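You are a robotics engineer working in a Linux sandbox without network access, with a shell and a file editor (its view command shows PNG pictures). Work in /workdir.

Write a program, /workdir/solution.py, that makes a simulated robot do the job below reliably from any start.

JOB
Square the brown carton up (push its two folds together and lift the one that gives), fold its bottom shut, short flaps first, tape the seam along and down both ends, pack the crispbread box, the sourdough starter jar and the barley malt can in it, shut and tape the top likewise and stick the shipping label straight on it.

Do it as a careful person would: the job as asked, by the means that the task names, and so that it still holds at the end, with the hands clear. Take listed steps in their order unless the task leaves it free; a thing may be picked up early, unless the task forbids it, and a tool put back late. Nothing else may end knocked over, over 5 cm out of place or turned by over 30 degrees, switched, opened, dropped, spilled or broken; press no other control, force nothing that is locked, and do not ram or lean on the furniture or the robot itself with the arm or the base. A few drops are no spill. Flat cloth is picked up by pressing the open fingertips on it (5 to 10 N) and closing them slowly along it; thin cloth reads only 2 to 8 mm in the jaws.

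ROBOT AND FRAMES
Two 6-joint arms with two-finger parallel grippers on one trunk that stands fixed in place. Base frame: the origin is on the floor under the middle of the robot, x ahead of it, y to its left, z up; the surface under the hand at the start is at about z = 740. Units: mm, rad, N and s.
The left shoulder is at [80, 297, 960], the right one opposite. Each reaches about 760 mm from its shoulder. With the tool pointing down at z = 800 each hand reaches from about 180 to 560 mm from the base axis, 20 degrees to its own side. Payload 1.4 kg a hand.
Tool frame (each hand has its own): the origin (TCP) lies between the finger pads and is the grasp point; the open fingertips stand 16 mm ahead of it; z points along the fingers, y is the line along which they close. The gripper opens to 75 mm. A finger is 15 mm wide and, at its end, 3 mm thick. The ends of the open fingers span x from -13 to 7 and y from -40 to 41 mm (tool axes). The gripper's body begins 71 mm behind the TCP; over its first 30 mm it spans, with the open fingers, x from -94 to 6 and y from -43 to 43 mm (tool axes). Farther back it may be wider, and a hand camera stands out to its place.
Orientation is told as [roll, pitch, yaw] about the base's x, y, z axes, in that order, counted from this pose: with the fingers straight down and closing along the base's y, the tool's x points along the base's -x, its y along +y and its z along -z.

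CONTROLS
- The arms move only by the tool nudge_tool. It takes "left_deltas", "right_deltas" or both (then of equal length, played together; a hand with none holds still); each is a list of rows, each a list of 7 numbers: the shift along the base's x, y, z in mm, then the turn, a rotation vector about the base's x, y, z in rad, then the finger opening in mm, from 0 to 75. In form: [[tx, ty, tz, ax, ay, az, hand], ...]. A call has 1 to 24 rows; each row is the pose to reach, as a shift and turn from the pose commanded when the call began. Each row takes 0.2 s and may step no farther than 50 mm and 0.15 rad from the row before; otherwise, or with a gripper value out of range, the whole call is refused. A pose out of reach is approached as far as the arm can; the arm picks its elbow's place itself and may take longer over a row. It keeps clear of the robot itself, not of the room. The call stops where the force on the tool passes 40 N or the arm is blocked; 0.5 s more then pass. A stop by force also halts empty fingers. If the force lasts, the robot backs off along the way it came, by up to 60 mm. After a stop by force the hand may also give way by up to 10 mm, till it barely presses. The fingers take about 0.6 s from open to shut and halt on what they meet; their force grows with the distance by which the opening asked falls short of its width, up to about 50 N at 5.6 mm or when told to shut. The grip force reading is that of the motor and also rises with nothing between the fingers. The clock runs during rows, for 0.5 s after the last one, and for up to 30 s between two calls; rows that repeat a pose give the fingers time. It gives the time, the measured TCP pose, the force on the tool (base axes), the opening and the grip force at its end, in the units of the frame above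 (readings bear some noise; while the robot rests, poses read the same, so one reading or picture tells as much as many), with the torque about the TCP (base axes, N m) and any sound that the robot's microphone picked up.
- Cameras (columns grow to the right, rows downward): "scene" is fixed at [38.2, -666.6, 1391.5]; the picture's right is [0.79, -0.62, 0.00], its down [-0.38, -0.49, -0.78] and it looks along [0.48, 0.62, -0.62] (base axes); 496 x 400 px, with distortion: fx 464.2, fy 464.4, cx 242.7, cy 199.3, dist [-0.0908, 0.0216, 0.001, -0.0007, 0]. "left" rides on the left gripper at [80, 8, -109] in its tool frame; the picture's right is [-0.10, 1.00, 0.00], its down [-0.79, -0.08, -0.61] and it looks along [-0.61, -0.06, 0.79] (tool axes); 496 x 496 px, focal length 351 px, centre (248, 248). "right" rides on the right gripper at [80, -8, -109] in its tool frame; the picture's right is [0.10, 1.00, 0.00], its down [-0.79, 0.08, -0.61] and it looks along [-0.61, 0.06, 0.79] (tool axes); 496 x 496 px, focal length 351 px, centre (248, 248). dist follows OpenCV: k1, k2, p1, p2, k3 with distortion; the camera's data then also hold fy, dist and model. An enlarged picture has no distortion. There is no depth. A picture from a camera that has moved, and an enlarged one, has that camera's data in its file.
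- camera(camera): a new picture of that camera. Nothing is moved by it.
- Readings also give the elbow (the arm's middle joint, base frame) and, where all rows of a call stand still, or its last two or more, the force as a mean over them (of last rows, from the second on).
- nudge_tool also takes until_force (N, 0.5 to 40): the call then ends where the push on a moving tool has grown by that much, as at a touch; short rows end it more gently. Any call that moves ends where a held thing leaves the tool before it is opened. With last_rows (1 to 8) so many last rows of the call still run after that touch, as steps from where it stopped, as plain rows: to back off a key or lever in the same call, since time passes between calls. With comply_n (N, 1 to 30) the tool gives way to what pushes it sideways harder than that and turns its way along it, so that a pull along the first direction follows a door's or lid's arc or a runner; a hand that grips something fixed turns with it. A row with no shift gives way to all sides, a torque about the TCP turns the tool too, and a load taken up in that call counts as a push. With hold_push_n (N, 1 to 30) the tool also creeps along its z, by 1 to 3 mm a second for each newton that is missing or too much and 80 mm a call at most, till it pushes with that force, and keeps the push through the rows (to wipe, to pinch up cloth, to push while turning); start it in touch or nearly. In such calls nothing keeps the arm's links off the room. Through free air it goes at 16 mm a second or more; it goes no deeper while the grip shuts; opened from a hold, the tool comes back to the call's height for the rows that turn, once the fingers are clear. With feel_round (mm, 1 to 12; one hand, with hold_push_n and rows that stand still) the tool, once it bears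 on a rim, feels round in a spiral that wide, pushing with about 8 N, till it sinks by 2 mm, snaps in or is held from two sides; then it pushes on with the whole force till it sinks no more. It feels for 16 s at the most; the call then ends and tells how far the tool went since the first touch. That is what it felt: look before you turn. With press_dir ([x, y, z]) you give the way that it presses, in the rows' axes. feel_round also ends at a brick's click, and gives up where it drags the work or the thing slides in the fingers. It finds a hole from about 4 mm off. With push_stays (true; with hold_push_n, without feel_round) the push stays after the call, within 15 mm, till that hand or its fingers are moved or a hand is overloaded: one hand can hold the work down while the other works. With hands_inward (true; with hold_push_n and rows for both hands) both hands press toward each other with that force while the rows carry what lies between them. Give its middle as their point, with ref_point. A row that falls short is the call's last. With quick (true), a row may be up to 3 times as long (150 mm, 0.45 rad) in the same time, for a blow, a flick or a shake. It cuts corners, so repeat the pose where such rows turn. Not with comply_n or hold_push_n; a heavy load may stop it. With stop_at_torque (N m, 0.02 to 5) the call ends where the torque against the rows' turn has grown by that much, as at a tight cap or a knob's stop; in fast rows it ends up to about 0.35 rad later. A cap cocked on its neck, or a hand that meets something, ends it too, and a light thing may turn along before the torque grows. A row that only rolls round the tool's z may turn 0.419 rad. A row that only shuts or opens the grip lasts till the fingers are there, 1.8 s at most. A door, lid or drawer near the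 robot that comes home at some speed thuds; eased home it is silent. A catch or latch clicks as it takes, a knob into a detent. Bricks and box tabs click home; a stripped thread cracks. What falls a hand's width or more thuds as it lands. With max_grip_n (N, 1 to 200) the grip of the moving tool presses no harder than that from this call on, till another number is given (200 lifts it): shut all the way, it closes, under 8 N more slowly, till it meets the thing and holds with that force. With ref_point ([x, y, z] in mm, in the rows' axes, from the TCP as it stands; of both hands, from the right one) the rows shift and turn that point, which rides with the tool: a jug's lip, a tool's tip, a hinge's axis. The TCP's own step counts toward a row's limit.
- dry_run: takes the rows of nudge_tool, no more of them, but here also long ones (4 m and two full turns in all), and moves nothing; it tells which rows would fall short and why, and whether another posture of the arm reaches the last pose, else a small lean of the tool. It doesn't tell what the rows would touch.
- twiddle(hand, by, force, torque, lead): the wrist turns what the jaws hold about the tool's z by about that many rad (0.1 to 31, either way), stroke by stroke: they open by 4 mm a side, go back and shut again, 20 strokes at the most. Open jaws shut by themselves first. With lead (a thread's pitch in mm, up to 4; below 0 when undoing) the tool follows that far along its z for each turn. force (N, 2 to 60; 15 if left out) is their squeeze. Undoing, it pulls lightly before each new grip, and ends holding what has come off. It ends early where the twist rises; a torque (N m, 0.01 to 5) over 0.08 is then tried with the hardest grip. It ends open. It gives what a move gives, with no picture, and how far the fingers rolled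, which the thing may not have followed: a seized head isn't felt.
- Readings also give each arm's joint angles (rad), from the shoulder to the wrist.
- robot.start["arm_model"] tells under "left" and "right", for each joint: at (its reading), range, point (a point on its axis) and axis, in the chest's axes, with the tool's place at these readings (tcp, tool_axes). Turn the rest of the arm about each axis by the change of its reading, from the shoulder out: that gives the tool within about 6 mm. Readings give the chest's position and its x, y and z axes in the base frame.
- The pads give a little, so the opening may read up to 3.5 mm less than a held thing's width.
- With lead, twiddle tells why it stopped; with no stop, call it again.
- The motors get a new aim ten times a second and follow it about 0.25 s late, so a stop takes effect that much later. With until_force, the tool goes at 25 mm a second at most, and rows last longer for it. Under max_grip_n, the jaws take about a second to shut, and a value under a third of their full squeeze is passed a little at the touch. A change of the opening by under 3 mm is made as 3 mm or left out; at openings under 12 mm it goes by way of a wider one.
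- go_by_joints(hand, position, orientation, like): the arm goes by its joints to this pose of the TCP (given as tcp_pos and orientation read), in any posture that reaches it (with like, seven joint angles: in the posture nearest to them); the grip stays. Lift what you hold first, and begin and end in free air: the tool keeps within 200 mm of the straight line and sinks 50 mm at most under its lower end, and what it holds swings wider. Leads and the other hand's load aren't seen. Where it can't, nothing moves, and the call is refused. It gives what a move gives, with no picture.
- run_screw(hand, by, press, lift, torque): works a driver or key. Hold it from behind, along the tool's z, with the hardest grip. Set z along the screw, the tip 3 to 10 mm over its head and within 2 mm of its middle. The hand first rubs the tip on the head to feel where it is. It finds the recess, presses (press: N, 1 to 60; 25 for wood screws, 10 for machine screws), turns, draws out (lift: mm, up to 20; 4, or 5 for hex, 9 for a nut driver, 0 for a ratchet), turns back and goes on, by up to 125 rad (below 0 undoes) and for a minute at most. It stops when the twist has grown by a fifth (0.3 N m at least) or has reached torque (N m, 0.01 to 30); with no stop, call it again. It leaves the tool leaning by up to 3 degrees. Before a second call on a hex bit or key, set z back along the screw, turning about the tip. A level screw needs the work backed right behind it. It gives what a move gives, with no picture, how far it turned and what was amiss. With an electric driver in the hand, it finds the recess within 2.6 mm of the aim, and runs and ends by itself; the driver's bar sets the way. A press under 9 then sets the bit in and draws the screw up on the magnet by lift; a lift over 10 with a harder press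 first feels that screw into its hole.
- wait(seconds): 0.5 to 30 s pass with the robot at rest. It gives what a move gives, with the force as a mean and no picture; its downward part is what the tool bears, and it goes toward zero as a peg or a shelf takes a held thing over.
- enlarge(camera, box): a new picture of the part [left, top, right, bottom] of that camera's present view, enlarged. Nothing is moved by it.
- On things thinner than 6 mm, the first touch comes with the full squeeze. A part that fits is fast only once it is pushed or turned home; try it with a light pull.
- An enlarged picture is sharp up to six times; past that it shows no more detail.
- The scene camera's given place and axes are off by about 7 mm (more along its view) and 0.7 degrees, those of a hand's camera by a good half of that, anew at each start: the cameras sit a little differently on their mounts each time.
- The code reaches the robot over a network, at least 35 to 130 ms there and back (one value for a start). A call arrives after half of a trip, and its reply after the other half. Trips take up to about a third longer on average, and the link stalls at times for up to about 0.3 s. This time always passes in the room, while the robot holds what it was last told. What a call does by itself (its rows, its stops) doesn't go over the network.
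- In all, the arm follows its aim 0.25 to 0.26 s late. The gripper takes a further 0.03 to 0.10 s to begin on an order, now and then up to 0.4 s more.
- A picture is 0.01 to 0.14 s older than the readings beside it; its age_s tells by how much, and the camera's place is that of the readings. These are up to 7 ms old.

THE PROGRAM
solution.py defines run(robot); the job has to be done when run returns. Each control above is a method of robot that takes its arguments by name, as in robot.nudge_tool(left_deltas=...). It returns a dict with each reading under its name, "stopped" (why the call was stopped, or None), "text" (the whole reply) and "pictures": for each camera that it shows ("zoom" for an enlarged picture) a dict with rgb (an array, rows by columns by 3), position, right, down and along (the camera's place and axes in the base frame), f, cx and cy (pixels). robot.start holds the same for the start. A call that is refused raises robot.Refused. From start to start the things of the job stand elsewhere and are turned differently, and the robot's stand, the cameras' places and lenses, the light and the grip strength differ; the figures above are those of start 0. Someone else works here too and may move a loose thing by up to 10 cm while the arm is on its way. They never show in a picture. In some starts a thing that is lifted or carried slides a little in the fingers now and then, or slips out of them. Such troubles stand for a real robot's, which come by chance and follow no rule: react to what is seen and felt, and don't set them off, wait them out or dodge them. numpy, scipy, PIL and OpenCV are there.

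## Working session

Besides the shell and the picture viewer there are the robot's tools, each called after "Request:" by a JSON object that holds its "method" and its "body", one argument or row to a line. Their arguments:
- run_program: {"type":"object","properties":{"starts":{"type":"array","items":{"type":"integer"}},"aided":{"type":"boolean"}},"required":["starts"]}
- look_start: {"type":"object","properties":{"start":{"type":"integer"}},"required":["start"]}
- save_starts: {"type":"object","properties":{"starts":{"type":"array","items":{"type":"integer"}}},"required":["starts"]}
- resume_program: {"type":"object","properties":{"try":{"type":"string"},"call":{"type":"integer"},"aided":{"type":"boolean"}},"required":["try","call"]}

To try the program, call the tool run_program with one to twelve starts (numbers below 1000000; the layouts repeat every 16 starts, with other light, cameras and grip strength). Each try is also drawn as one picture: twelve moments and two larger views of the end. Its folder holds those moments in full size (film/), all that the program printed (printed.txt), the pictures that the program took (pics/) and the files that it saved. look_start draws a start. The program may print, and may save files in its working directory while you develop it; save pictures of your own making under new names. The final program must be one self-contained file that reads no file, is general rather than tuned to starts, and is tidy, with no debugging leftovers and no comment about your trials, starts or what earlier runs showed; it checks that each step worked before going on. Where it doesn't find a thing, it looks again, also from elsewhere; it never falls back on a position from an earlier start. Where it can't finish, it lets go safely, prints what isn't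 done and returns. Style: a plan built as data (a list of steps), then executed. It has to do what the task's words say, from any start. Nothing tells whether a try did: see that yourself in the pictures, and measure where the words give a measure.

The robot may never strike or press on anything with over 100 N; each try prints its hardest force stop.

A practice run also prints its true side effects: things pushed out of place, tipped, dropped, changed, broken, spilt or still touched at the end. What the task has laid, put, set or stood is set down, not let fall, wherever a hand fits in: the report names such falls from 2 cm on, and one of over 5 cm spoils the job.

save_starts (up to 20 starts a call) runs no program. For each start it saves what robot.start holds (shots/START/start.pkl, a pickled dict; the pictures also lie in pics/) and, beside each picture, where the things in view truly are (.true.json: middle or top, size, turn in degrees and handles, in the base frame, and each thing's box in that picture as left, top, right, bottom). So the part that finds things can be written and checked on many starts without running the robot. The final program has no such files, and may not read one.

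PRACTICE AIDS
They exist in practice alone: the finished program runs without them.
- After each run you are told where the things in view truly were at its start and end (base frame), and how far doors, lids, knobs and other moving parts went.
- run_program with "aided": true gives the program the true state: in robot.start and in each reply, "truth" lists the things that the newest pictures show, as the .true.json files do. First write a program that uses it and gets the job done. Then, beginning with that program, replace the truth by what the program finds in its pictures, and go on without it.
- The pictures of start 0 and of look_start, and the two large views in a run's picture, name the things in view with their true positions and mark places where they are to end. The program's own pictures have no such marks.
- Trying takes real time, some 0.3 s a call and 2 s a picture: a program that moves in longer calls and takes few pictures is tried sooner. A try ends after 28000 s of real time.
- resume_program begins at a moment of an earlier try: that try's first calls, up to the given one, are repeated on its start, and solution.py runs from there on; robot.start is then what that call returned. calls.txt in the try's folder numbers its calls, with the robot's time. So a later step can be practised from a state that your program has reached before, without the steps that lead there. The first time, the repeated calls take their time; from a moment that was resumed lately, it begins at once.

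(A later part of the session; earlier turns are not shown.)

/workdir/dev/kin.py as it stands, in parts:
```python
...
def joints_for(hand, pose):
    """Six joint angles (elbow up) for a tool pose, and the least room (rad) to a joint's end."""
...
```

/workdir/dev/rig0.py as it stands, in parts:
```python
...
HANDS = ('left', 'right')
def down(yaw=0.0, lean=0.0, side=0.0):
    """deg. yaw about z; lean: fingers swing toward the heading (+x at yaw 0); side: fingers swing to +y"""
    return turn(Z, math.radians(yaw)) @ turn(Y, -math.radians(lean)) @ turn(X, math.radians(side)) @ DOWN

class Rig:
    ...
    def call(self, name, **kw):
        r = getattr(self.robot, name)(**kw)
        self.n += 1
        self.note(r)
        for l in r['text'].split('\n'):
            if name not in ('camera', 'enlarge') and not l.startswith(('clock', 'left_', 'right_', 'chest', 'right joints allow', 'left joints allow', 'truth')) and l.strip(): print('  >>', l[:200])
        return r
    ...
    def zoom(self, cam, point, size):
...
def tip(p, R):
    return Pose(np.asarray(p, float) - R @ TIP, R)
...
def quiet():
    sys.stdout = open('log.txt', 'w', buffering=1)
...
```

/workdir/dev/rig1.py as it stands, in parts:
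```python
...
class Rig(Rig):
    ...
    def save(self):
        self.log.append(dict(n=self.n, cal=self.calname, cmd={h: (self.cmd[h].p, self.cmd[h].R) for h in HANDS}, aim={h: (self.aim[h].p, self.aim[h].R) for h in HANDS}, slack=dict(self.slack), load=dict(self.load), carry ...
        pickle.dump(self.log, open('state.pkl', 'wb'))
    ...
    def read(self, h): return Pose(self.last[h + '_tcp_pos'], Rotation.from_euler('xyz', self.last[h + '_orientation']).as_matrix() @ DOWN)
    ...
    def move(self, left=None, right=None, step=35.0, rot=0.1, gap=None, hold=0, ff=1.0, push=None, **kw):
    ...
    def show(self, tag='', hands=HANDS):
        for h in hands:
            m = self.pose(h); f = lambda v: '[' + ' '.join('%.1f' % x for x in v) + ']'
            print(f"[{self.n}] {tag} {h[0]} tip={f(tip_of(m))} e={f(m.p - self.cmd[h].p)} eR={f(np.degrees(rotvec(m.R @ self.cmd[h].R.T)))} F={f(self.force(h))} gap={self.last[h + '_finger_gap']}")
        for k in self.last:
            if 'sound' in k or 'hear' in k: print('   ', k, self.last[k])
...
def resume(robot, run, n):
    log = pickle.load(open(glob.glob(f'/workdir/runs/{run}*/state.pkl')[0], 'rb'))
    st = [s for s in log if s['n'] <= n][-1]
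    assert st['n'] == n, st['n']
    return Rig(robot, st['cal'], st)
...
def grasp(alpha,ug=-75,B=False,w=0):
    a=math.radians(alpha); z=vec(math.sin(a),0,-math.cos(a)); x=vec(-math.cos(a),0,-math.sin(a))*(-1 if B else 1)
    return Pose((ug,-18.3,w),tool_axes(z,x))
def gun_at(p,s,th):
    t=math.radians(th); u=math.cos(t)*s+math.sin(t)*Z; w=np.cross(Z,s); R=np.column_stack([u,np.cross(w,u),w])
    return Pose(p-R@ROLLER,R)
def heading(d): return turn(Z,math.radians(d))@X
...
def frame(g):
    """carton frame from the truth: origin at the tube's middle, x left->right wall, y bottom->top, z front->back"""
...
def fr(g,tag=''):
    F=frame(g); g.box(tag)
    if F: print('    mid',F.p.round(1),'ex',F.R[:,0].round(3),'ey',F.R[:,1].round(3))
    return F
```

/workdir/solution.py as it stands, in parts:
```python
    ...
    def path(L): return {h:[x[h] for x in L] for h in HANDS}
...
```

View /workdir/tmp/a.png

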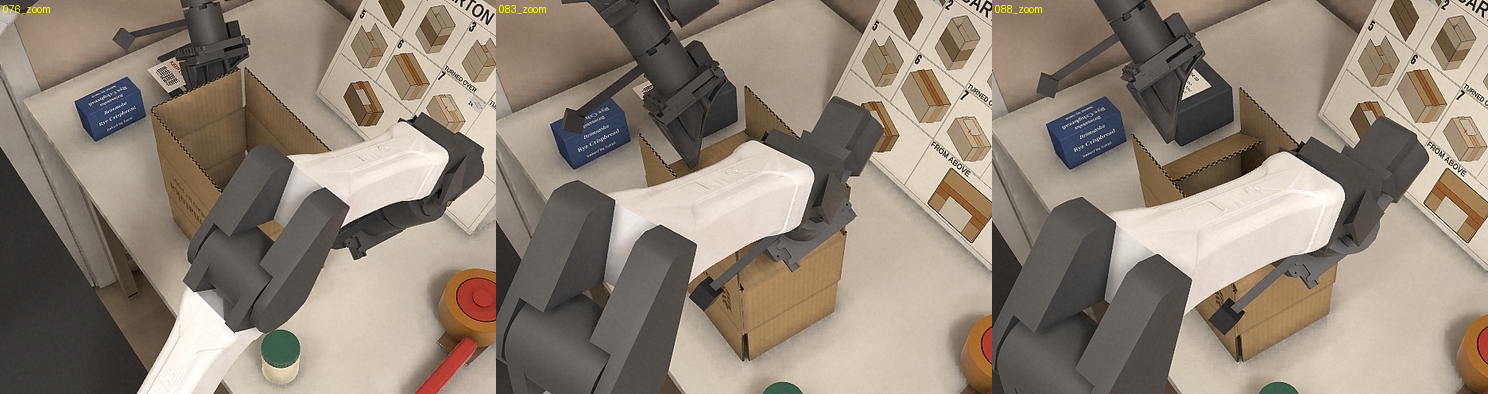

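```bash
cd /workdir
cat > tmp/r1.py <<'E'
import sys; sys.path.insert(0,'/workdir/dev')
from rig1 import *
for al in (45,20,0,-20):
  G=grasp(al,-62,w=-2)
  print('alpha',al)
  for hd in range(0,360,30):
    s=heading(hd); row=[]
    for d,z,th in ((-125,870,-70),(-125,920,-70),(0,932,-70),(0,932,-90),(110,932,-110),(125,870,-140)):
        q,room=joints_for('right',gun_at(vec(420,0,z)+d*s,s,th)*G); row.append('%5.2f'%room)
    print('  ',hd,' '.join(row))
E
python3 tmp/r1.py
```

```text
alpha 45
   0 -0.34 -0.53 -0.90 -1.46 -2.89 -3.94
   30 -0.21 -0.41 -0.53 -0.83 -2.61 -3.93
   60  0.39  0.39  0.43 -0.35 -1.87 -3.20
   90 -0.68 -0.68 -0.37 -0.35 -0.82 -1.89
   120 -0.93 -0.93 -0.94 -0.97 -0.73 -0.26
   150 -0.20 -0.40 -0.63 -0.65 -0.88 -0.87
   180 -1.45 -1.66 -0.67 -0.02 -0.24 -0.26
   210 -2.54 -2.74 -1.56 -0.75  0.06  0.47
   240 -3.13 -3.32 -2.17 -1.44 -0.22 -0.34
   270 -3.10 -3.28 -2.39 -1.90 -1.14 -0.61
   300 -2.49 -2.67 -2.19 -2.06 -2.03 -2.03
   330 -1.48 -1.66 -1.65 -1.90 -2.67 -3.24
alpha 20
   0 -0.44 -0.56 -1.00 -1.42 -2.68 -3.50
   30 -0.56 -0.73 -0.20 -0.74 -2.31 -3.33
   60  0.30  0.30  0.31 -0.02 -1.38 -2.48
   90 -0.63 -0.63 -0.46 -0.63 -0.59 -0.73
   120 -0.92 -0.92 -0.78 -1.02 -1.04 -0.64
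   150 -0.90 -0.90 -1.07 -0.85 -0.75 -0.35
   180 -0.74 -0.89 -0.33 -0.29 -0.35 -0.11
   210 -2.22 -2.36 -1.20 -0.60 -0.24  0.11
   240 -2.95 -3.08 -1.92 -1.39 -0.25 -0.69
   270 -3.02 -3.14 -2.25 -1.89 -1.17 -0.75
   300 -2.51 -2.63 -2.17 -2.07 -2.01 -2.02
   330 -1.57 -1.68 -1.71 -1.90 -2.57 -3.02
alpha 0
   0 -0.38 -0.44 -0.91 -1.20 -2.32 -3.00
   30 -0.81 -0.96 -0.17 -0.56 -1.96 -2.79
   60 -0.53 -0.72 -1.02 -1.27 -1.26 -2.06
   90 -0.73 -0.73 -0.73 -1.08 -0.73 -0.21
   120 -0.73 -0.73 -0.73 -1.08 -0.73 -0.21
   150 -0.73 -0.73 -0.73 -1.08 -0.73 -0.21
   180 -0.73 -0.73 -0.73 -1.08 -0.73 -0.21
   210 -2.14 -2.19 -0.97 -0.56 -1.02 -0.51
   240 -2.71 -2.76 -1.60 -1.21 -1.57 -0.89
   270 -2.77 -2.82 -1.94 -1.67 -1.01 -0.71
   300 -2.30 -2.36 -1.92 -1.84 -1.78 -1.81
   330 -1.43 -1.49 -1.55 -1.67 -2.26 -2.64
alpha -20
   0 -0.20 -0.20 -0.68 -0.84 -1.77 -2.33
   30 -1.02 -1.14 -1.53 -0.21 -1.25 -1.67
   60 -1.43 -1.60 -1.29 -0.88  0.00 -0.41
   90 -0.93 -0.93 -1.03 -0.68 -0.28  0.08
   120 -0.65 -0.65 -0.77 -1.03 -0.57 -0.08
   150 -0.43 -0.43 -0.53 -0.87 -0.80 -0.22
   180 -0.08 -0.08 -0.17 -0.39 -0.88 -0.73
   210 -1.12 -1.09 -0.48 -0.86 -1.52 -0.81
   240 -2.13 -2.11 -1.06 -0.85 -1.56 -1.02
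   270 -2.30 -2.29 -1.47 -1.29 -0.71 -0.54
   300 -1.90 -1.90 -1.50 -1.44 -1.37 -1.44
   330 -1.13 -1.13 -1.21 -1.28 -1.76 -2.11
```

```bash
cd /workdir; cat > solution.py <<'E'
import sys; sys.path.insert(0,'/workdir/dev')
from rig1 import *
def run(robot):
    quiet(); g=resume(robot,'027',62); t0=time.time()
    def both(p,pitch,out,a,side=35,k=1): 
        yaw=math.degrees(math.atan2(-a[0],a[1]))*k; return {h:tip(p+a*SIDE[h]*(113.5+out),down(yaw,pitch,-SIDE[h]*side)) for h in HANDS}
    def path(L): return {h:[x[h] for x in L] for h in HANDS}
    c=vec(420,-5,885)
    g.move(**both(c+Z*60,10,25,Y)); g.move(**both(c,10,20,Y))
    g.move(**both(c,10,0,Y),push={'left':-5*Y,'right':5*Y},step=4,hold=1)
    for d,z in ((90,12),(80,12),(70,12),(60,12),(60,-3)):
        a=heading(d); g.move(**both(vec(420,-5,885+z),10,0,a),push={'left':-5*a,'right':5*a},step=8)
    g.move(**both(c,10,25,a),push={'left':0*Y,'right':0*Y},step=6); F=fr(g)
    m=F.p if F else vec(420,-5,866); a=-F.R[:,0] if F else a; n=np.cross(Z,a)
    R={'left':down(0,25,-30),'right':down(0,10,30)}
    def fold(phi,r=42,out=4):
        t=math.radians(phi); return {h:tip(vec(m[0],m[1],916+r*math.cos(t)+out*math.sin(t))+SIDE[h]*n*(75-r*math.sin(t)+out*math.cos(t)),R[h]) for h in HANDS}
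    def push(phi,f):
        t=math.radians(phi); return {h:-f*(SIDE[h]*n*math.cos(t)+Z*math.sin(t)) for h in HANDS}
    s=fold(0,out=35); g.move(**{h:[tip(vec(m[0],m[1],930)+SIDE[h]*(a*150+n*125),R[h]),s[h]] for h in HANDS}); g.show(); fr(g)
    g.move(**fold(0,out=7),step=8)
    for phi,f in ((5,4),(20,5),(40,6),(60,7),(75,8),(90,9)):
        g.move(**fold(phi,out=6),push=push(phi,f),step=6); g.show(); fr(g)
    g.zoom('scene',(420,0,900),400)
    g.call('wait',seconds=15); g.save(); fr(g)
    g.move(**path([fold(70),fold(50),fold(30),fold(10,out=10)]),push=push(0,0),step=8); fr(g)
    g.zoom('scene',(420,0,900),400); g.mem.update(m=m,a=a); g.call('wait',seconds=5); g.save(); fr(g)
    print(time.time()-t0)
E
dev/mock; grep -n "grasp" runs/017*/solution.py runs/014*/solution.py | head; cat runs/017*/solution.py | head -30
```

```text
mock ok, sim s 24
  !! out of reach left -0.018 q [ 0.2   1.14  0.5   1.56  0.94 -0.39]
runs/017_start4/solution.py:5:    G=grasp(40,-62,w=-2)
runs/014_start4/solution.py:6:    G=grasp(40,-62,w=-2); P=gun*G
import sys; sys.path.insert(0,'/workdir/dev')
from rig1 import *
def run(robot):
    quiet(); g=resume(robot,'016',18); t0=time.time()
    G=grasp(40,-62,w=-2)
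    s=heading(45); c=vec(445,-10,764.5)
    def at(a,b,th=-62): return gun_at(c+s*a+Z*b,s,th)*G
    def sh(tag):
        g.show(tag,['right']); print('    roller',(g.pose('right')*G.inv())(ROLLER)); tr(g,'tape'); g.box()
    eye=vec(470,200,900); 
    g.move(left=Pose((420,300,940),down(0,20,0)))
    g.move(left=Pose((400,200,820),down(-80,25,0))); g.show(); g.pic('left')
    g.move(right=at(60,30),step=5,push={'right':np.zeros(6)}); sh('f'); g.zoom('scene',c,300); g.pic('left')
    g.move(right=at(120,60),step=5); sh('f'); g.zoom('scene',c,300); g.pic('left')
    print(time.time()-t0)
```

```bash
cd /workdir; sed -i "s/'left':down(0,25,-30)/'left':down(0,18,-30)/" solution.py; dev/mock; cat runs/014*/solution.py
```

```text
mock ok, sim s 24
  !! out of reach left -0.018 q [ 0.2   1.14  0.5   1.56  0.94 -0.39]
import sys; sys.path.insert(0,'/workdir/dev')
from rig1 import *
def run(robot):
    quiet(); g=Rig(robot,4); t0=time.time()
    gun=Pose((589,-336,769),turn(Z,math.radians(10)))
    G=grasp(40,-62,w=-2); P=gun*G
    g.move(right=[P.shifted(Z*120-P.R[:,2]*30)],gap={'right':60}); g.show()
    g.move(right=[P.shifted(-P.R[:,2]*50)]); g.pic('right'); tr(g,'tape')
    g.move(right=P,step=15); g.show(); g.zoom('scene',P.p,300)
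    g.grip('right',0,hold=5); g.show(); tr(g,'tape')
    g.move(right=P.shifted(Z*60),step=10,hold=3); g.show(); tr(g,'tape'); print(g.last['text'])
    g.zoom('scene',P.p+vec(60,0,50),400); tr(g,'tape')
    g.move(right=P.shifted(Z*200)); g.show()
    s=heading(45); c=vec(445,-40,765)
    g.joints('right',gun_at(c-s*80+Z*60,s,-62)*G); g.show()
    g.zoom('scene',c+Z*80,500); g.pic('right'); tr(g,'tape')
    print(time.time()-t0)
```

Request:
{"method": "resume_program", "body": {
  "try": "027_start4",
  "call": 62,
  "aided": true
}}

```text
start 4: the program ran to its end; ended at 185 s after 22 calls; force stops 0; side effects: pk carton back bottom is still touched; pk carton front bottom is still touched; picture: runs/028_start4/film.png
truly, at the start (base frame, mm): crispbread box middle [374.0, 374.0, 773.0], turned -178.0 degrees; brown carton inside top [400.0, 75.0, 818.0], turned -90.0 degrees; sourdough starter jar middle [333.0, -216.0, 776.0], turned -179.0 degrees; barley malt can middle [304.0, -420.0, 775.0], turned 76.0 degrees; shipping label middle [520.0, 345.0, 815.0], turned -90.0 degrees; brown carton back bottom flap middle [356.0, -75.0, 751.0], turned to 0.0 degrees (shut 90.0, open 0.0); brown carton front bottom flap middle [356.0, 75.0, 742.0], turned to 0.0 degrees (shut 90.0, open 0.0); brown carton back wall middle [445.0, -75.0, 751.0], turned to 178.0 degrees (shut 90.0, open 0.0); brown carton left bottom flap middle [360.0, 110.0, 748.0], turned to 0.0 degrees (shut 90.0, open 0.0); brown carton left wall middle [445.0, 110.0, 748.0], turned to 2.0 degrees (shut 90.0, open 0.0); brown carton back top flap middle [534.0, -75.0, 751.0], turned to 0.0 degrees (shut 90.0, open 0.0); brown carton left top flap middle [530.0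, 110.0, 748.0], turned to 0.0 degrees (shut 90.0, open 0.0); brown carton front top flap middle [534.0, 75.0, 742.0], turned to 0.0 degrees (shut 90.0, open 0.0); label feeder middle [546.0, 345.0, 777.0], turned -90.0 degrees; bakery door lever middle [139.0, 586.0, 1021.0], turned to -0.0 degrees (shut 0.0, open 40.0)
truly, at the end (base frame, mm): brown carton middle [357.0, 40.0, 866.0], turned -129.0 degrees; crispbread box middle [374.0, 374.0, 773.0], turned -178.0 degrees; brown carton inside top [417.0, -8.0, 911.0], turned -129.0 degrees; sourdough starter jar middle [333.0, -216.0, 776.0], turned -179.0 degrees; barley malt can middle [304.0, -420.0, 775.0], turned 76.0 degrees; shipping label middle [520.0, 345.0, 815.0], turned -90.0 degrees; brown carton back bottom flap middle [476.0, -55.0, 955.0], turned to 2.0 degrees (shut 90.0, open 0.0); brown carton front bottom flap middle [358.0, 39.0, 955.0], turned to 2.4 degrees (shut 90.0, open 0.0); brown carton back wall middle [477.0, -56.0, 866.0], turned to 89.8 degrees (shut 90.0, open 0.0); brown carton right bottom flap middle [366.0, -70.0, 934.0], turned to 56.4 degrees (shut 90.0, open 0.0); brown carton left bottom flap middle [467.0, 53.0, 933.0], turned to 58.9 degrees (shut 90.0, open 0.0); brown carton right wall middle [346.0, -95.0, 866.0], turned to 90.2 degrees (shut 90.0, open 0.0); brown carton left wall middle [487.0, 79.0, 866.0], turned to 90.2 degrees (shut 90.0, open 0.0); brown carton front top flap middle [357.0, 41.0, 778.0], turned to -0.3 degrees (shut 90.0, open 0.0); brown carton back top flap middle [473.0, -53.0, 778.0], turned to 7.7 degrees (shut 90.0, open 0.0); brown carton right top flap middle [346.0, -94.0, 781.0], turned to -0.0 degrees (shut 90.0, open 0.0)
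truly, parts that move: brown carton back bottom flap turns from 90 (shut) to 0 (open) degrees: 0 at the start, 0 to 5 on the way, 2 at the end; brown carton front bottom flap turns from 90 (shut) to 0 (open) degrees: 0 at the start, 0 to 2.4 on the way, 2.4 at the end; brown carton back wall turns from 90 (shut) to 0 (open) degrees: 178 at the start, 87.5 to 178 on the way, 89.8 at the end; brown carton left bottom flap turns from 90 (shut) to 0 (open) degrees: 0 at the start, 0 to 115.9 on the way, 58.9 at the end; brown carton left wall turns from 90 (shut) to 0 (open) degrees: 2 at the start, 2 to 92.5 on the way, 90.2 at the end; brown carton back top flap turns from 90 (shut) to 0 (open) degrees: 0 at the start, 0 to 19 on the way, 7.7 at the end; brown carton left top flap turns from 90 (shut) to 0 (open) degrees: 0 at the start, 0 to 0 on the way, 0 at the end; brown carton front top flap turns from 90 (shut) to 0 (open) degrees: 0 at the start, -14.4 to 3.1 on the way, -0.3 at the end
```

```bash
cd /workdir; dev/l; rm -f tmp/a.png; dev/mont.py last c=3
```

```text
/workdir/runs/028_start4
  !! out of reach left -0.018 q [ 0.2   1.14  0.5   1.56  0.94 -0.39]
[71]  C[355, 31, 866] y-120 t90 | bbf=0 btf=1 bw=93 fbf=0? ftf=0 lbf=59 ltf=0 lw=87 rbf=56 rtf=-0 rw=87
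    mid [419.6 -10.2 866. ] ex [-0.5  -0.86  0.  ] ey [-0. -0. -1.]
[72]  l tip=[321.5 46.8 952.0] e=[-2.9 1.6 -5.8] eR=[0.5 0.8 0.2] F=[-0.5 0.7 -2.0] gap=0.0
[72]  r tip=[515.3 -63.8 968.1] e=[0.3 1.6 10.0] eR=[0.5 -1.0 0.0] F=[-6.0 -2.5 -1.0] gap=0.0
[72]  C[355, 31, 866] y-120 t90 | bbf=0 btf=1 bw=93 fbf=0? ftf=0 lbf=59 ltf=0 lw=87 rbf=56 rtf=-0 rw=87
    mid [419.6 -10.2 866. ] ex [-0.5  -0.86  0.  ] ey [-0. -0. -1.]
[74]  l tip=[349.4 34.0 955.6] e=[-3.4 5.2 -2.7] eR=[0.7 0.1 -0.1] F=[-9.2 5.2 -1.8] gap=0.0
[74]  r tip=[493.6 -56.2 946.5] e=[7.0 -6.8 -11.7] eR=[-1.3 -0.0 -1.2] F=[13.6 -1.4 2.3] gap=0.0
[74]  C[356, 32, 868] y-123 t90 | bbf=4 btf=1 bw=90 fbf=0? ftf=0 lbf=59 ltf=0 lw=90 rbf=56 rtf=-0 rw=90
    mid [420.9  -9.7 866.6] ex [-0.55 -0.84  0.01] ey [-0.01 -0.   -1.  ]
[75]  l tip=[354.8 33.4 954.2] e=[-7.3 10.0 -2.9] eR=[1.5 1.1 -0.1] F=[-11.3 7.6 0.9] gap=0.0
[75]  r tip=[495.1 -59.3 946.2] e=[17.5 -15.0 -11.2] eR=[-2.5 -2.0 -2.2] F=[14.3 -4.5 2.7] gap=0.0
[75]  C[363, 31, 866] y-124 t90 | bbf=4 btf=4 bw=90 fbf=0? ftf=0 lbf=59 ltf=0 lw=90 rbf=56 rtf=-0 rw=90
    mid [425.5 -12.9 866. ] ex [-0.56 -0.83  0.  ] ey [-0. -0. -1.]
[76]  l tip=[359.4 31.4 953.2] e=[-14.4 14.8 1.6] eR=[2.0 1.6 -0.6] F=[-15.7 13.6 7.7] gap=0.0
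[76]  r tip=[499.7 -63.4 945.8] e=[32.9 -25.6 -6.4] eR=[-3.1 -4.9 -4.3] F=[16.3 -7.1 5.6] gap=0.0
[76]  C[367, 28, 866] y-125 t90 | bbf=5 btf=7 bw=90 fbf=0? ftf=-3 lbf=59 ltf=0 lw=90 rbf=56 rtf=-0 rw=90
    mid [430.1 -15.1 866. ] ex [-0.57 -0.82  0.  ] ey [-0. -0. -1.]
[77]  l tip=[364.5 26.2 951.5] e=[-18.5 15.1 9.8] eR=[2.0 2.5 -1.1] F=[-15.5 12.9 12.5] gap=0.0
[77]  r tip=[508.5 -69.1 945.1] e=[50.1 -36.2 2.4] eR=[-4.3 -9.1 -6.2] F=[15.3 -9.8 9.2] gap=0.0
[77]  C[373, 24, 866] y-125 t90 | bbf=5 btf=12 bw=90 fbf=0? ftf=-8 lbf=59 ltf=0 lw=90 rbf=56 rtf=-0 rw=90
    mid [436.1 -19.1 865.6] ex [-0.57 -0.82  0.01] ey [-0.01 -0.   -1.  ]
[78]  l tip=[362.2 25.1 942.9] e=[-25.2 16.9 11.0] eR=[1.9 4.1 -1.8] F=[-13.0 11.2 17.6] gap=0.0
[78]  r tip=[511.4 -70.7 944.8] e=[57.3 -40.6 11.4] eR=[-4.2 -10.8 -7.5] F=[13.0 -11.0 13.1] gap=0.0
[78]  C[374, 23, 866] y-125 t90 | bbf=5 btf=14 bw=90 fbf=0? ftf=-9 lbf=59 ltf=0 lw=90 rbf=56 rtf=-0 rw=90
    mid [438.1 -20.1 864.6] ex [-0.57 -0.82  0.01] ey [-0.01 -0.   -1.  ]
[79]  l tip=[360.1 23.6 929.4] e=[-29.5 17.0 8.3] eR=[2.1 5.2 -2.5] F=[-9.8 9.1 21.1] gap=0.0
[79]  r tip=[518.8 -74.9 942.0] e=[66.6 -45.9 18.9] eR=[-5.1 -13.4 -8.7] F=[11.4 -11.1 15.5] gap=0.0
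[79]  C[378, 20, 865] y-125 t91 | bbf=5 btf=17 bw=90 fbf=0? ftf=-13 lbf=59 ltf=0 lw=90 rbf=56 rtf=-0 rw=90
    mid [442.  -23.2 864.1] ex [-0.57 -0.82 -0.  ] ey [-0.01  0.01 -1.  ]
[81]  C[380, 19, 864] y-125 t91 | bbf=5 btf=19 bw=90 fbf=0? ftf=-14 lbf=59 ltf=0 lw=90 rbf=57 rtf=-0 rw=90
    mid [444.  -24.2 864.1] ex [-0.57 -0.82 -0.  ] ey [-0.01  0.01 -1.  ]
[82]  C[357, 40, 866] y-129 t90 | bbf=2 btf=8 bw=90 fbf=0? ftf=-0 lbf=59 ltf=0 lw=90 rbf=56 rtf=-0 rw=90
    mid [417.1  -8.  866. ] ex [-0.63 -0.78  0.  ] ey [-0. -0. -1.]
[84]  C[357, 40, 866] y-129 t90 | bbf=2 btf=8 bw=90 fbf=2 ftf=-0 lbf=59 ltf=0? lw=90 rbf=56 rtf=-0 rw=90
    mid [417.1  -8.  866. ] ex [-0.63 -0.78  0.  ] ey [-0. -0. -1.]
85.4447922706604
/workdir/runs/028_start4 2 (992, 394)
```

View /workdir/tmp/a.png

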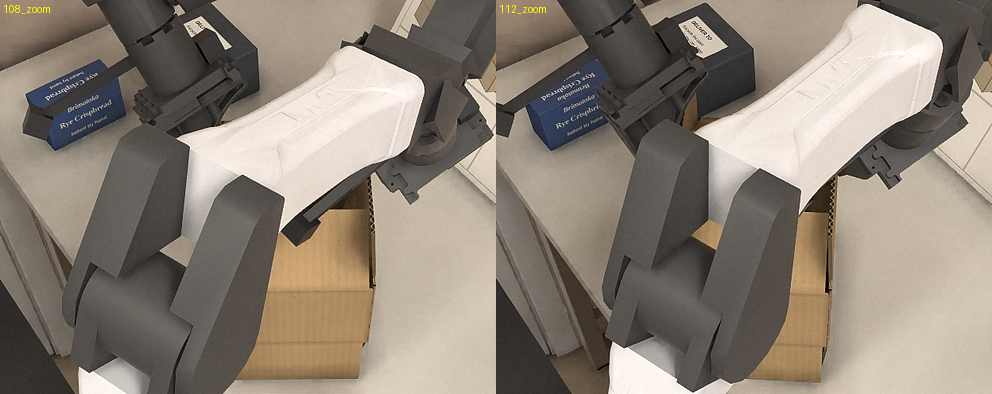

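```bash
cd /workdir
cat > solution.py <<'E'
import sys; sys.path.insert(0,'/workdir/dev')
from rig1 import *
def run(robot):
    quiet(); g=resume(robot,'027',62); t0=time.time()
    m=vec(420.3,-5.5,912.5); R=down(0,10,0)
    def at(d,z): return {h:tip(m+vec(-25,SIDE[h]*(110+(5.5-d)/2),z),R) for h in HANDS}
    def gap(d): return {h:d+5.5 for h in HANDS}
    g.move(**at(50,60),gap=gap(50),max_grip_n=20)
    g.move(**at(50,0),step=8,push={h:-6*Z for h in HANDS}); g.show(); fr(g)
    g.move(**at(50,-32),step=8,push={h:-7*Z for h in HANDS}); g.show(); fr(g)
    for d,z in ((38,-42),(25,-48),(12,-50),(0,-50)):
        g.move(**at(d,z),gap=gap(d),step=4,hold=2,push={h:-4*Z for h in HANDS}); g.show(); fr(g); print(g.last['left_gripper_force'])
    g.zoom('scene',(420,0,900),400)
    g.move(**at(50,-32),gap=gap(50),step=6,push={h:0*Z for h in HANDS}); fr(g)
    g.move(**at(50,40),step=8); fr(g)
    g.call('wait',seconds=10); g.save(); g.zoom('scene',(420,0,900),400); fr(g)
    print(time.time()-t0)
E
dev/mock
```

```text
mock ok, sim s 16
```

Request:
{"method": "resume_program", "body": {
  "try": "027_start4",
  "call": 62,
  "aided": true
}}

```text
start 4: the program ran to its end; ended at 167 s after 12 calls; force stops 0; side effects: none; picture: runs/029_start4/film.png
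truly, at the start (base frame, mm): crispbread box middle [374.0, 374.0, 773.0], turned -178.0 degrees; brown carton inside top [400.0, 75.0, 818.0], turned -90.0 degrees; sourdough starter jar middle [333.0, -216.0, 776.0], turned -179.0 degrees; barley malt can middle [304.0, -420.0, 775.0], turned 76.0 degrees; shipping label middle [520.0, 345.0, 815.0], turned -90.0 degrees; brown carton back bottom flap middle [356.0, -75.0, 751.0], turned to 0.0 degrees (shut 90.0, open 0.0); brown carton front bottom flap middle [356.0, 75.0, 742.0], turned to 0.0 degrees (shut 90.0, open 0.0); brown carton back wall middle [445.0, -75.0, 751.0], turned to 178.0 degrees (shut 90.0, open 0.0); brown carton left bottom flap middle [360.0, 110.0, 748.0], turned to 0.0 degrees (shut 90.0, open 0.0); brown carton left wall middle [445.0, 110.0, 748.0], turned to 2.0 degrees (shut 90.0, open 0.0); brown carton back top flap middle [534.0, -75.0, 751.0], turned to 0.0 degrees (shut 90.0, open 0.0); brown carton left top flap middle [530.0, 110.0, 748.0], turned to 0.0 degrees (shut 90.0, open 0.0); brown carton front top flap middle [534.0, 75.0, 742.0], turned to 0.0 degrees (shut 90.0, open 0.0); label feeder middle [546.0, 345.0, 777.0], turned -90.0 degrees; bakery door lever middle [139.0, 586.0, 1021.0], turned to -0.0 degrees (shut 0.0, open 40.0)
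truly, at the end (base frame, mm): brown carton middle [346.0, -5.0, 866.0], turned -90.0 degrees; crispbread box middle [374.0, 374.0, 773.0], turned -178.0 degrees; sourdough starter jar middle [333.0, -216.0, 776.0], turned -179.0 degrees; barley malt can middle [304.0, -420.0, 775.0], turned 76.0 degrees; shipping label middle [520.0, 345.0, 815.0], turned -90.0 degrees; brown carton left bottom flap middle [423.0, 68.0, 908.0], turned to 98.0 degrees (shut 90.0, open 0.0); brown carton right bottom flap middle [423.0, -80.0, 908.0], turned to 98.5 degrees (shut 90.0, open 0.0); brown carton front bottom flap middle [347.0, -5.0, 955.0], turned to 1.1 degrees (shut 90.0, open 0.0); brown carton left wall middle [423.0, 106.0, 866.0], turned to 89.2 degrees (shut 90.0, open 0.0); brown carton right wall middle [423.0, -118.0, 866.0], turned to 89.2 degrees (shut 90.0, open 0.0); brown carton back bottom flap middle [500.0, -7.0, 955.0], turned to 0.0 degrees (shut 90.0, open 0.0); brown carton back wall middle [500.0, -7.0, 866.0], turned to 90.8 degrees (shut 90.0, open 0.0); brown carton left top flap middle [423.0, 106.0, 782.0], turned to -0.0 degrees (shut 90.0, open 0.0); brown carton right top flap middle [423.0, -118.0, 782.0], turned to -0.0 degrees (shut 90.0, open 0.0); brown carton front top flap middle [347.0, -5.0, 778.0], turned to 0.6 degrees (shut 90.0, open 0.0); red tape gun middle [589.0, -336.0, 769.0], turned 10.0 degrees
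truly, parts that move: brown carton back bottom flap turns from 90 (shut) to 0 (open) degrees: 0 at the start, 0 to 0 on the way, 0 at the end; brown carton front bottom flap turns from 90 (shut) to 0 (open) degrees: 0 at the start, 0 to 1.1 on the way, 1.1 at the end; brown carton back wall turns from 90 (shut) to 0 (open) degrees: 178 at the start, 90.5 to 178 on the way, 90.8 at the end; brown carton left bottom flap turns from 90 (shut) to 0 (open) degrees: 0 at the start, 0 to 172 on the way, 98 at the end; brown carton left wall turns from 90 (shut) to 0 (open) degrees: 2 at the start, 2 to 89.5 on the way, 89.2 at the end; brown carton back top flap turns from 90 (shut) to 0 (open) degrees: 0 at the start, 0 to 1 on the way, 1 at the end; brown carton left top flap turns from 90 (shut) to 0 (open) degrees: 0 at the start, 0 to 0 on the way, -0 at the end; brown carton front top flap turns from 90 (shut) to 0 (open) degrees: 0 at the start, 0 to 1 on the way, 0.6 at the end
```

```bash
cd /workdir; dev/l | grep -v mid
```

```text
/workdir/runs/029_start4
[64]  l tip=[392.7 83.8 906.6] e=[-2.4 1.2 -5.8] eR=[0.8 0.6 0.9] F=[0.6 0.2 4.6] gap=55.5
[64]  r tip=[392.4 -94.3 905.8] e=[-2.7 -0.8 -6.7] eR=[-0.6 0.6 -0.7] F=[-0.5 -0.5 5.5] gap=55.8
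[64]  C[343, -2, 866] y-91 t90 | bbf=0 btf=2? bw=92 fbf=0 ftf=0 lbf=101 ltf=0? lw=88 rbf=100 rtf=-0 rw=88
[65]  l tip=[390.6 85.9 870.4] e=[-4.4 3.1 -10.0] eR=[1.5 1.1 0.9] F=[0.2 0.6 5.2] gap=55.5
[65]  r tip=[390.8 -96.6 871.8] e=[-4.2 -3.0 -8.6] eR=[-1.2 0.9 -0.8] F=[-0.1 0.2 3.9] gap=56.1
[65]  C[343, -2, 866] y-91 t90 | bbf=0 btf=2? bw=92 fbf=0 ftf=1 lbf=134 ltf=0? lw=88 rbf=134 rtf=-0 rw=88
[66]  l tip=[393.2 89.2 865.4] e=[-2.0 0.8 -5.1] eR=[0.7 0.4 -0.6] F=[2.9 -0.4 1.9] gap=38.1
[66]  r tip=[394.1 -99.3 862.9] e=[-1.2 0.1 -7.5] eR=[-0.6 0.3 0.1] F=[2.5 1.4 3.7] gap=42.3
[66]  C[344, -4, 866] y-90 t90 | bbf=0 btf=2? bw=93 fbf=0 ftf=1 lbf=146 ltf=0? lw=87 rbf=144 rtf=-0 rw=87
4.3
  >> stopped in row 5 (right hand): the held thing left the tool; the commanded pose is now the measured one
  stopped: stopped in row 5 (right hand): the held thing left the tool; the commanded pose is now the measured one
[67]  l tip=[392.3 93.2 864.7] e=[0.0 0.0 0.0] eR=[0.0 0.0 0.0] F=[-0.2 -0.4 2.5] gap=30.0
[67]  r tip=[393.9 -104.1 861.6] e=[0.0 0.0 0.0] eR=[0.0 0.0 0.0] F=[-0.4 -0.2 2.6] gap=30.0
[67]  C[344, -4, 866] y-90 t90 | bbf=0 btf=2? bw=92 fbf=1 ftf=0 lbf=152 ltf=0? lw=88 rbf=154 rtf=-0 rw=88
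3.4
  >> stopped in row 5 (left hand): the held thing left the tool; the commanded pose is now the measured one
  stopped: stopped in row 5 (left hand): the held thing left the tool; the commanded pose is now the measured one
[68]  l tip=[392.6 101.4 864.9] e=[0.0 0.0 0.0] eR=[0.0 0.0 0.0] F=[0.2 -1.5 1.7] gap=16.8
[68]  r tip=[394.5 -109.3 859.4] e=[0.0 0.0 0.0] eR=[0.0 0.0 0.0] F=[-0.3 -0.3 1.1] gap=16.2
[68]  C[344, -4, 866] y-90 t90 | bbf=0 btf=2? bw=91 fbf=1 ftf=0 lbf=165 ltf=0? lw=89 rbf=167 rtf=-0 rw=89
2.2
[69]  l tip=[392.8 103.8 864.2] e=[-2.4 -3.2 1.7] eR=[-0.9 0.3 -0.5] F=[1.2 -2.5 5.2] gap=9.3
[69]  r tip=[394.5 -114.5 859.1] e=[-0.7 3.7 -3.3] eR=[0.1 0.2 -0.0] F=[5.0 6.3 3.0] gap=10.2
[69]  C[344, -5, 866] y-90 t90 | bbf=0 btf=2? bw=90 fbf=1 ftf=1 lbf=172 ltf=0? lw=90 rbf=172 rtf=-0 rw=90
30.0
[71]  C[346, -6, 866] y-90 t90 | bbf=0 btf=1 bw=90 fbf=1 ftf=1 lbf=125 ltf=-0 lw=90 rbf=122 rtf=-0 rw=90
[72]  C[346, -5, 866] y-90 t90 | bbf=0 btf=1 bw=91 fbf=1 ftf=1 lbf=98 ltf=-0 lw=89 rbf=98 rtf=-0 rw=89
[74]  C[346, -5, 866] y-90 t90 | bbf=0 btf=1? bw=91 fbf=1 ftf=1 lbf=98 ltf=-0 lw=89 rbf=98 rtf=-0 rw=89
47.01734972000122
```

```bash
cd /workdir
python3 - <<'E'
s=open('/workdir/runs/028_start4/solution.py').read()
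s=s.replace("resume(robot,'027',62)","resume(robot,'029',74)").replace("c=vec(420,-5,885)","c=vec(423,-6,885)")
s=s.replace("g.move(**both(c+Z*60,10,25,Y));","g.move(**both(c+Z*70,10,25,Y),gap={h:0 for h in HANDS},max_grip_n=200);")
s=s.replace("((5,4),(20,5),(40,6),(60,7),(75,8),(90,9))","((5,2),(20,4),(40,6),(60,7),(75,8),(90,9))").replace("a*150+n*125","a*150+n*105")
s=s.replace("seconds=15","seconds=4")
open('/workdir/solution.py','w').write(s)
E
dev/mock
```

```text
mock ok, sim s 25
  !! out of reach left -0.075 q [ 0.2   1.2   0.38  1.62  0.94 -0.39]
```

Request:
{"method": "resume_program", "body": {
  "try": "029_start4",
  "call": 74,
  "aided": true
}}

```text
start 4: the program ran to its end; ended at 203 s after 22 calls; force stops 0; side effects: pk carton back bottom is still touched; pk carton front bottom is still touched; picture: runs/030_start4/film.png
truly, at the start (base frame, mm): crispbread box middle [374.0, 374.0, 773.0], turned -178.0 degrees; brown carton inside top [400.0, 75.0, 818.0], turned -90.0 degrees; sourdough starter jar middle [333.0, -216.0, 776.0], turned -179.0 degrees; barley malt can middle [304.0, -420.0, 775.0], turned 76.0 degrees; shipping label middle [520.0, 345.0, 815.0], turned -90.0 degrees; brown carton back bottom flap middle [356.0, -75.0, 751.0], turned to 0.0 degrees (shut 90.0, open 0.0); brown carton front bottom flap middle [356.0, 75.0, 742.0], turned to 0.0 degrees (shut 90.0, open 0.0); brown carton back wall middle [445.0, -75.0, 751.0], turned to 178.0 degrees (shut 90.0, open 0.0); brown carton left bottom flap middle [360.0, 110.0, 748.0], turned to 0.0 degrees (shut 90.0, open 0.0); brown carton left wall middle [445.0, 110.0, 748.0], turned to 2.0 degrees (shut 90.0, open 0.0); brown carton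 back top flap middle [534.0, -75.0, 751.0], turned to 0.0 degrees (shut 90.0, open 0.0); brown carton left top flap middle [530.0, 110.0, 748.0], turned to 0.0 degrees (shut 90.0, open 0.0); brown carton front top flap middle [534.0, 75.0, 742.0], turned to 0.0 degrees (shut 90.0, open 0.0); label feeder middle [546.0, 345.0, 777.0], turned -90.0 degrees; bakery door lever middle [139.0, 586.0, 1021.0], turned to -0.0 degrees (shut 0.0, open 40.0)
truly, at the end (base frame, mm): brown carton middle [354.0, 48.0, 866.0], turned -133.0 degrees; crispbread box middle [374.0, 374.0, 773.0], turned -178.0 degrees; sourdough starter jar middle [333.0, -216.0, 776.0], turned -179.0 degrees; barley malt can middle [304.0, -420.0, 775.0], turned 76.0 degrees; shipping label middle [520.0, 345.0, 815.0], turned -90.0 degrees; brown carton front bottom flap middle [360.0, 42.0, 955.0], turned to 11.8 degrees (shut 90.0, open 0.0); brown carton back bottom flap middle [469.0, -53.0, 955.0], turned to 1.5 degrees (shut 90.0, open 0.0); brown carton back wall middle [470.0, -53.0, 866.0], turned to 87.9 degrees (shut 90.0, open 0.0); brown carton right bottom flap middle [360.0, -56.0, 908.0], turned to 98.0 degrees (shut 90.0, open 0.0); brown carton left bottom flap middle [464.0, 50.0, 908.0], turned to 97.5 degrees (shut 90.0, open 0.0); brown carton right wall middle [336.0, -84.0, 866.0], turned to 92.1 degrees (shut 90.0, open 0.0); brown carton left wall middle [489.0, 79.0, 866.0], turned to 92.1 degrees (shut 90.0, open 0.0); brown carton front top flap middle [354.0, 48.0, 778.0], turned to -0.7 degrees (shut 90.0, open 0.0); brown carton back top flap middle [469.0, -53.0, 778.0], turned to 1.2 degrees (shut 90.0, open 0.0); brown carton right top flap middle [335.0,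 -84.0, 782.0], turned to -0.0 degrees (shut 90.0, open 0.0); brown carton left top flap middle [489.0, 79.0, 782.0], turned to -0.0 degrees (shut 90.0, open 0.0)
truly, parts that move: brown carton back bottom flap turns from 90 (shut) to 0 (open) degrees: 0 at the start, 0 to 13.9 on the way, 1.5 at the end; brown carton front bottom flap turns from 90 (shut) to 0 (open) degrees: 0 at the start, 0 to 25.2 on the way, 11.8 at the end; brown carton back wall turns from 90 (shut) to 0 (open) degrees: 178 at the start, 87.9 to 178 on the way, 87.9 at the end; brown carton left bottom flap turns from 90 (shut) to 0 (open) degrees: 0 at the start, 0 to 172 on the way, 97.5 at the end; brown carton left wall turns from 90 (shut) to 0 (open) degrees: 2 at the start, 2 to 92.1 on the way, 92.1 at the end; brown carton back top flap turns from 90 (shut) to 0 (open) degrees: 0 at the start, 0 to 5.9 on the way, 1.2 at the end; brown carton left top flap turns from 90 (shut) to 0 (open) degrees: 0 at the start, 0 to 0 on the way, -0 at the end; brown carton front top flap turns from 90 (shut) to 0 (open) degrees: 0 at the start, -3.8 to 1 on the way, -0.7 at the end
```

```bash
cd /workdir; dev/l | grep -v mid;  rm -f tmp/a.png; dev/mont.py last c=3
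```

```text
/workdir/runs/030_start4
  !! out of reach left -0.075 q [ 0.2   1.2   0.38  1.62  0.94 -0.39]
[83]  C[357, 31, 866] y-121 t90 | bbf=0 btf=1? bw=93 fbf=1 ftf=0 lbf=98 ltf=-0 lw=87 rbf=98 rtf=-0 rw=87
[84]  l tip=[326.9 44.1 958.2] e=[-0.3 -0.9 0.1] eR=[-0.2 -0.3 -0.5] F=[2.1 -0.9 0.0] gap=0.0
[84]  r tip=[516.3 -64.4 964.0] e=[-0.2 2.4 5.9] eR=[0.7 -0.8 0.2] F=[-6.5 -2.2 -1.7] gap=0.0
[84]  C[357, 31, 866] y-121 t90 | bbf=0 btf=1? bw=93 fbf=1 ftf=0 lbf=98 ltf=-0 lw=87 rbf=98 rtf=-0 rw=87
[86]  l tip=[352.0 32.6 954.7] e=[-3.2 3.9 -3.5] eR=[0.9 0.8 0.6] F=[-7.2 4.3 -2.2] gap=0.0
[86]  r tip=[495.5 -56.4 946.8] e=[7.1 -5.7 -11.4] eR=[-1.1 0.4 -0.9] F=[11.6 -0.2 2.4] gap=0.0
[86]  C[356, 31, 867] y-122 t90 | bbf=2 btf=1? bw=91 fbf=8 ftf=0 lbf=98 ltf=-0 lw=89 rbf=98 rtf=-0 rw=89
[87]  l tip=[358.1 30.4 952.9] e=[-6.5 7.2 -4.2] eR=[1.6 1.3 0.1] F=[-9.9 5.4 -0.2] gap=0.0
[87]  r tip=[491.0 -54.7 946.5] e=[11.9 -9.5 -10.9] eR=[-1.4 -0.9 -1.4] F=[13.6 -2.1 2.6] gap=0.0
[87]  C[356, 32, 866] y-123 t90 | bbf=6 btf=1? bw=91 fbf=14 ftf=0 lbf=98 ltf=-0 lw=89 rbf=98 rtf=-0 rw=89
[88]  l tip=[359.2 28.7 938.2] e=[-16.5 12.4 -13.1] eR=[2.7 3.3 -0.8] F=[-13.1 9.4 2.1] gap=0.0
[88]  r tip=[489.4 -55.6 945.6] e=[21.3 -16.9 -6.4] eR=[-2.3 -3.2 -2.7] F=[12.2 -4.6 5.1] gap=0.0
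[88]  C[358, 30, 866] y-123 t90 | bbf=10 btf=1? bw=91 fbf=18 ftf=-1 lbf=98 ltf=-0 lw=89 rbf=98 rtf=-0 rw=89
[89]  l tip=[358.4 27.2 928.5] e=[-26.1 16.2 -12.5] eR=[3.7 5.5 -1.6] F=[-13.0 8.2 5.8] gap=0.0
[89]  r tip=[492.8 -55.9 934.6] e=[33.5 -22.6 -7.8] eR=[-3.3 -5.6 -3.7] F=[13.1 -4.7 6.4] gap=0.0
[89]  C[360, 29, 866] y-123 t90 | bbf=10 btf=1? bw=90 fbf=22 ftf=-2 lbf=98 ltf=-0 lw=90 rbf=98 rtf=-0 rw=90
[90]  l tip=[358.7 26.7 925.3] e=[-30.6 18.6 -6.2] eR=[3.9 5.8 -1.9] F=[-12.4 8.2 13.1] gap=0.0
[90]  r tip=[496.0 -57.3 924.9] e=[41.1 -26.5 -8.1] eR=[-3.9 -6.7 -5.0] F=[13.2 -4.6 7.9] gap=0.0
[90]  C[361, 28, 866] y-123 t90 | bbf=12 btf=1? bw=90 fbf=24 ftf=-3 lbf=98 ltf=-0 lw=90 rbf=98 rtf=-0 rw=90
[91]  l tip=[358.0 25.7 923.2] e=[-33.7 19.2 2.4] eR=[3.8 6.3 -2.2] F=[-8.2 7.6 21.5] gap=0.0
[91]  r tip=[498.3 -58.8 914.5] e=[45.7 -29.3 -7.8] eR=[-4.6 -7.7 -5.8] F=[11.7 -3.7 8.5] gap=0.0
[91]  C[362, 28, 866] y-123 t90 | bbf=14 btf=1? bw=90 fbf=24 ftf=-4 lbf=98 ltf=-0 lw=90 rbf=98 rtf=-0 rw=90
[93]  C[362, 28, 866] y-123 t90 | bbf=14 btf=6 bw=90 fbf=25 ftf=-4 lbf=98 ltf=-0 lw=90 rbf=98 rtf=-0 rw=90
[94]  C[354, 48, 866] y-133 t90 | bbf=2 btf=1 bw=88 fbf=12 ftf=-1 lbf=98 ltf=-0 lw=92 rbf=98 rtf=-0 rw=92
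[96]  C[354, 48, 866] y-133 t90 | bbf=2 btf=1 bw=88 fbf=12 ftf=-1 lbf=98 ltf=-0 lw=92 rbf=98 rtf=-0 rw=92
61.93985295295715
/workdir/runs/030_start4 3 (1488, 394)
```

```bash
cd /workdir
cat > solution.py <<'E'
import sys; sys.path.insert(0,'/workdir/dev')
from rig1 import *
def run(robot):
    quiet(); g=resume(robot,'030',84); t0=time.time()
    def path(L): return {h:[x[h] for x in L] for h in HANDS}
    F=frame(g); m=F.p if F else vec(420,-5,866); a=-F.R[:,0] if F else heading(60); n=np.cross(Z,a)
    R={'left':down(0,18,-30),'right':down(0,10,30)}
    def fold(phi,r=60,out=6):
        t=math.radians(phi); return {h:tip(vec(m[0],m[1],916+r*math.cos(t)+out*math.sin(t))+SIDE[h]*n*(75-r*math.sin(t)+out*math.cos(t)),R[h]) for h in HANDS}
    def push(phi,f):
        t=math.radians(phi); return {h:-f*(SIDE[h]*n*math.cos(t)+Z*math.sin(t)) for h in HANDS}
    g.move(**fold(0,r=66,out=15),step=8)
    for phi,f,r in ((3,4,66),(15,6,64),(30,7,62),(45,8,60),(60,9,54),(75,11,48),(90,13,45)):
        g.move(**fold(phi,r),push=push(phi,f),step=6); g.show(); fr(g)
    g.zoom('scene',(420,0,900),400)
    g.move(**path([fold(70,48),fold(50,54),fold(30),fold(15,out=10)]),push=push(0,0),step=8); fr(g)
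    g.zoom('scene',(420,0,900),400)
    print(time.time()-t0)
E
dev/mock
```

```text
mock ok, sim s 13
```

Request:
{"method": "resume_program", "body": {
  "try": "030_start4",
  "call": 84,
  "aided": true
}}

```text
start 4: the program ran to its end; ended at 196 s after 11 calls; force stops 0; side effects: none; picture: runs/031_start4/film.png
truly, at the start (base frame, mm): crispbread box middle [374.0, 374.0, 773.0], turned -178.0 degrees; brown carton inside top [400.0, 75.0, 818.0], turned -90.0 degrees; sourdough starter jar middle [333.0, -216.0, 776.0], turned -179.0 degrees; barley malt can middle [304.0, -420.0, 775.0], turned 76.0 degrees; shipping label middle [520.0, 345.0, 815.0], turned -90.0 degrees; brown carton back bottom flap middle [356.0, -75.0, 751.0], turned to 0.0 degrees (shut 90.0, open 0.0); brown carton front bottom flap middle [356.0, 75.0, 742.0], turned to 0.0 degrees (shut 90.0, open 0.0); brown carton back wall middle [445.0, -75.0, 751.0], turned to 178.0 degrees (shut 90.0, open 0.0); brown carton left bottom flap middle [360.0, 110.0, 748.0], turned to 0.0 degrees (shut 90.0, open 0.0); brown carton left wall middle [445.0, 110.0, 748.0], turned to 2.0 degrees (shut 90.0, open 0.0); brown carton back top flap middle [534.0, -75.0, 751.0], turned to 0.0 degrees (shut 90.0, open 0.0); brown carton left top flap middle [530.0, 110.0, 748.0], turned to 0.0 degrees (shut 90.0, open 0.0); brown carton front top flap middle [534.0, 75.0, 742.0], turned to 0.0 degrees (shut 90.0, open 0.0); label feeder middle [546.0, 345.0, 777.0], turned -90.0 degrees; bakery door lever middle [139.0, 586.0, 1021.0], turned to -0.0 degrees (shut 0.0, open 40.0)
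truly, at the end (base frame, mm): brown carton middle [351.0, 42.0, 866.0], turned -123.0 degrees; crispbread box middle [374.0, 374.0, 773.0], turned -178.0 degrees; brown carton inside top [415.0, 0.0, 911.0], turned -123.0 degrees; sourdough starter jar middle [333.0, -216.0, 776.0], turned -179.0 degrees; barley malt can middle [304.0, -420.0, 775.0], turned 76.0 degrees; shipping label middle [520.0, 345.0, 815.0], turned -90.0 degrees; brown carton front bottom flap middle [375.0, 26.0, 942.0], turned to 49.0 degrees (shut 90.0, open 0.0); brown carton back bottom flap middle [452.0, -31.0, 942.0], turned to 48.5 degrees (shut 90.0, open 0.0); brown carton left bottom flap middle [452.0, 61.0, 908.0], turned to 97.8 degrees (shut 90.0, open 0.0); brown carton right bottom flap middle [374.0, -66.0, 908.0], turned to 98.3 degrees (shut 90.0, open 0.0); brown carton back wall middle [476.0, -47.0, 866.0], turned to 92.6 degrees (shut 90.0, open 0.0); brown carton left wall middle [474.0, 91.0, 866.0], turned to 87.4 degrees (shut 90.0, open 0.0); brown carton right wall middle [353.0, -96.0, 866.0], turned to 87.4 degrees (shut 90.0, open 0.0); brown carton front top flap middle [352.0, 41.0, 778.0], turned to 2.0 degrees (shut 90.0, open 0.0); brown carton back top flap middle [476.0, -47.0, 778.0], turned to -0.7 degrees (shut 90.0, open 0.0); brown carton left top flap middle [474.0, 91.0, 782.0], turned to -0.0 degrees (shut 90.0, open 0.0)
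truly, parts that move: brown carton back bottom flap turns from 90 (shut) to 0 (open) degrees: 0 at the start, 0 to 90.5 on the way, 48.5 at the end; brown carton front bottom flap turns from 90 (shut) to 0 (open) degrees: 0 at the start, 0 to 90.5 on the way, 49 at the end; brown carton back wall turns from 90 (shut) to 0 (open) degrees: 178 at the start, 90.8 to 178 on the way, 92.6 at the end; brown carton left bottom flap turns from 90 (shut) to 0 (open) degrees: 0 at the start, 0 to 98 on the way, 97.8 at the end; brown carton left wall turns from 90 (shut) to 0 (open) degrees: 2 at the start, 2 to 89.2 on the way, 87.4 at the end; brown carton back top flap turns from 90 (shut) to 0 (open) degrees: 0 at the start, -1 to 0 on the way, -0.7 at the end; brown carton left top flap turns from 90 (shut) to 0 (open) degrees: 0 at the start, 0 to 0 on the way, -0 at the end; brown carton front top flap turns from 90 (shut) to 0 (open) degrees: 0 at the start, 0 to 4.1 on the way, 2 at the end
```

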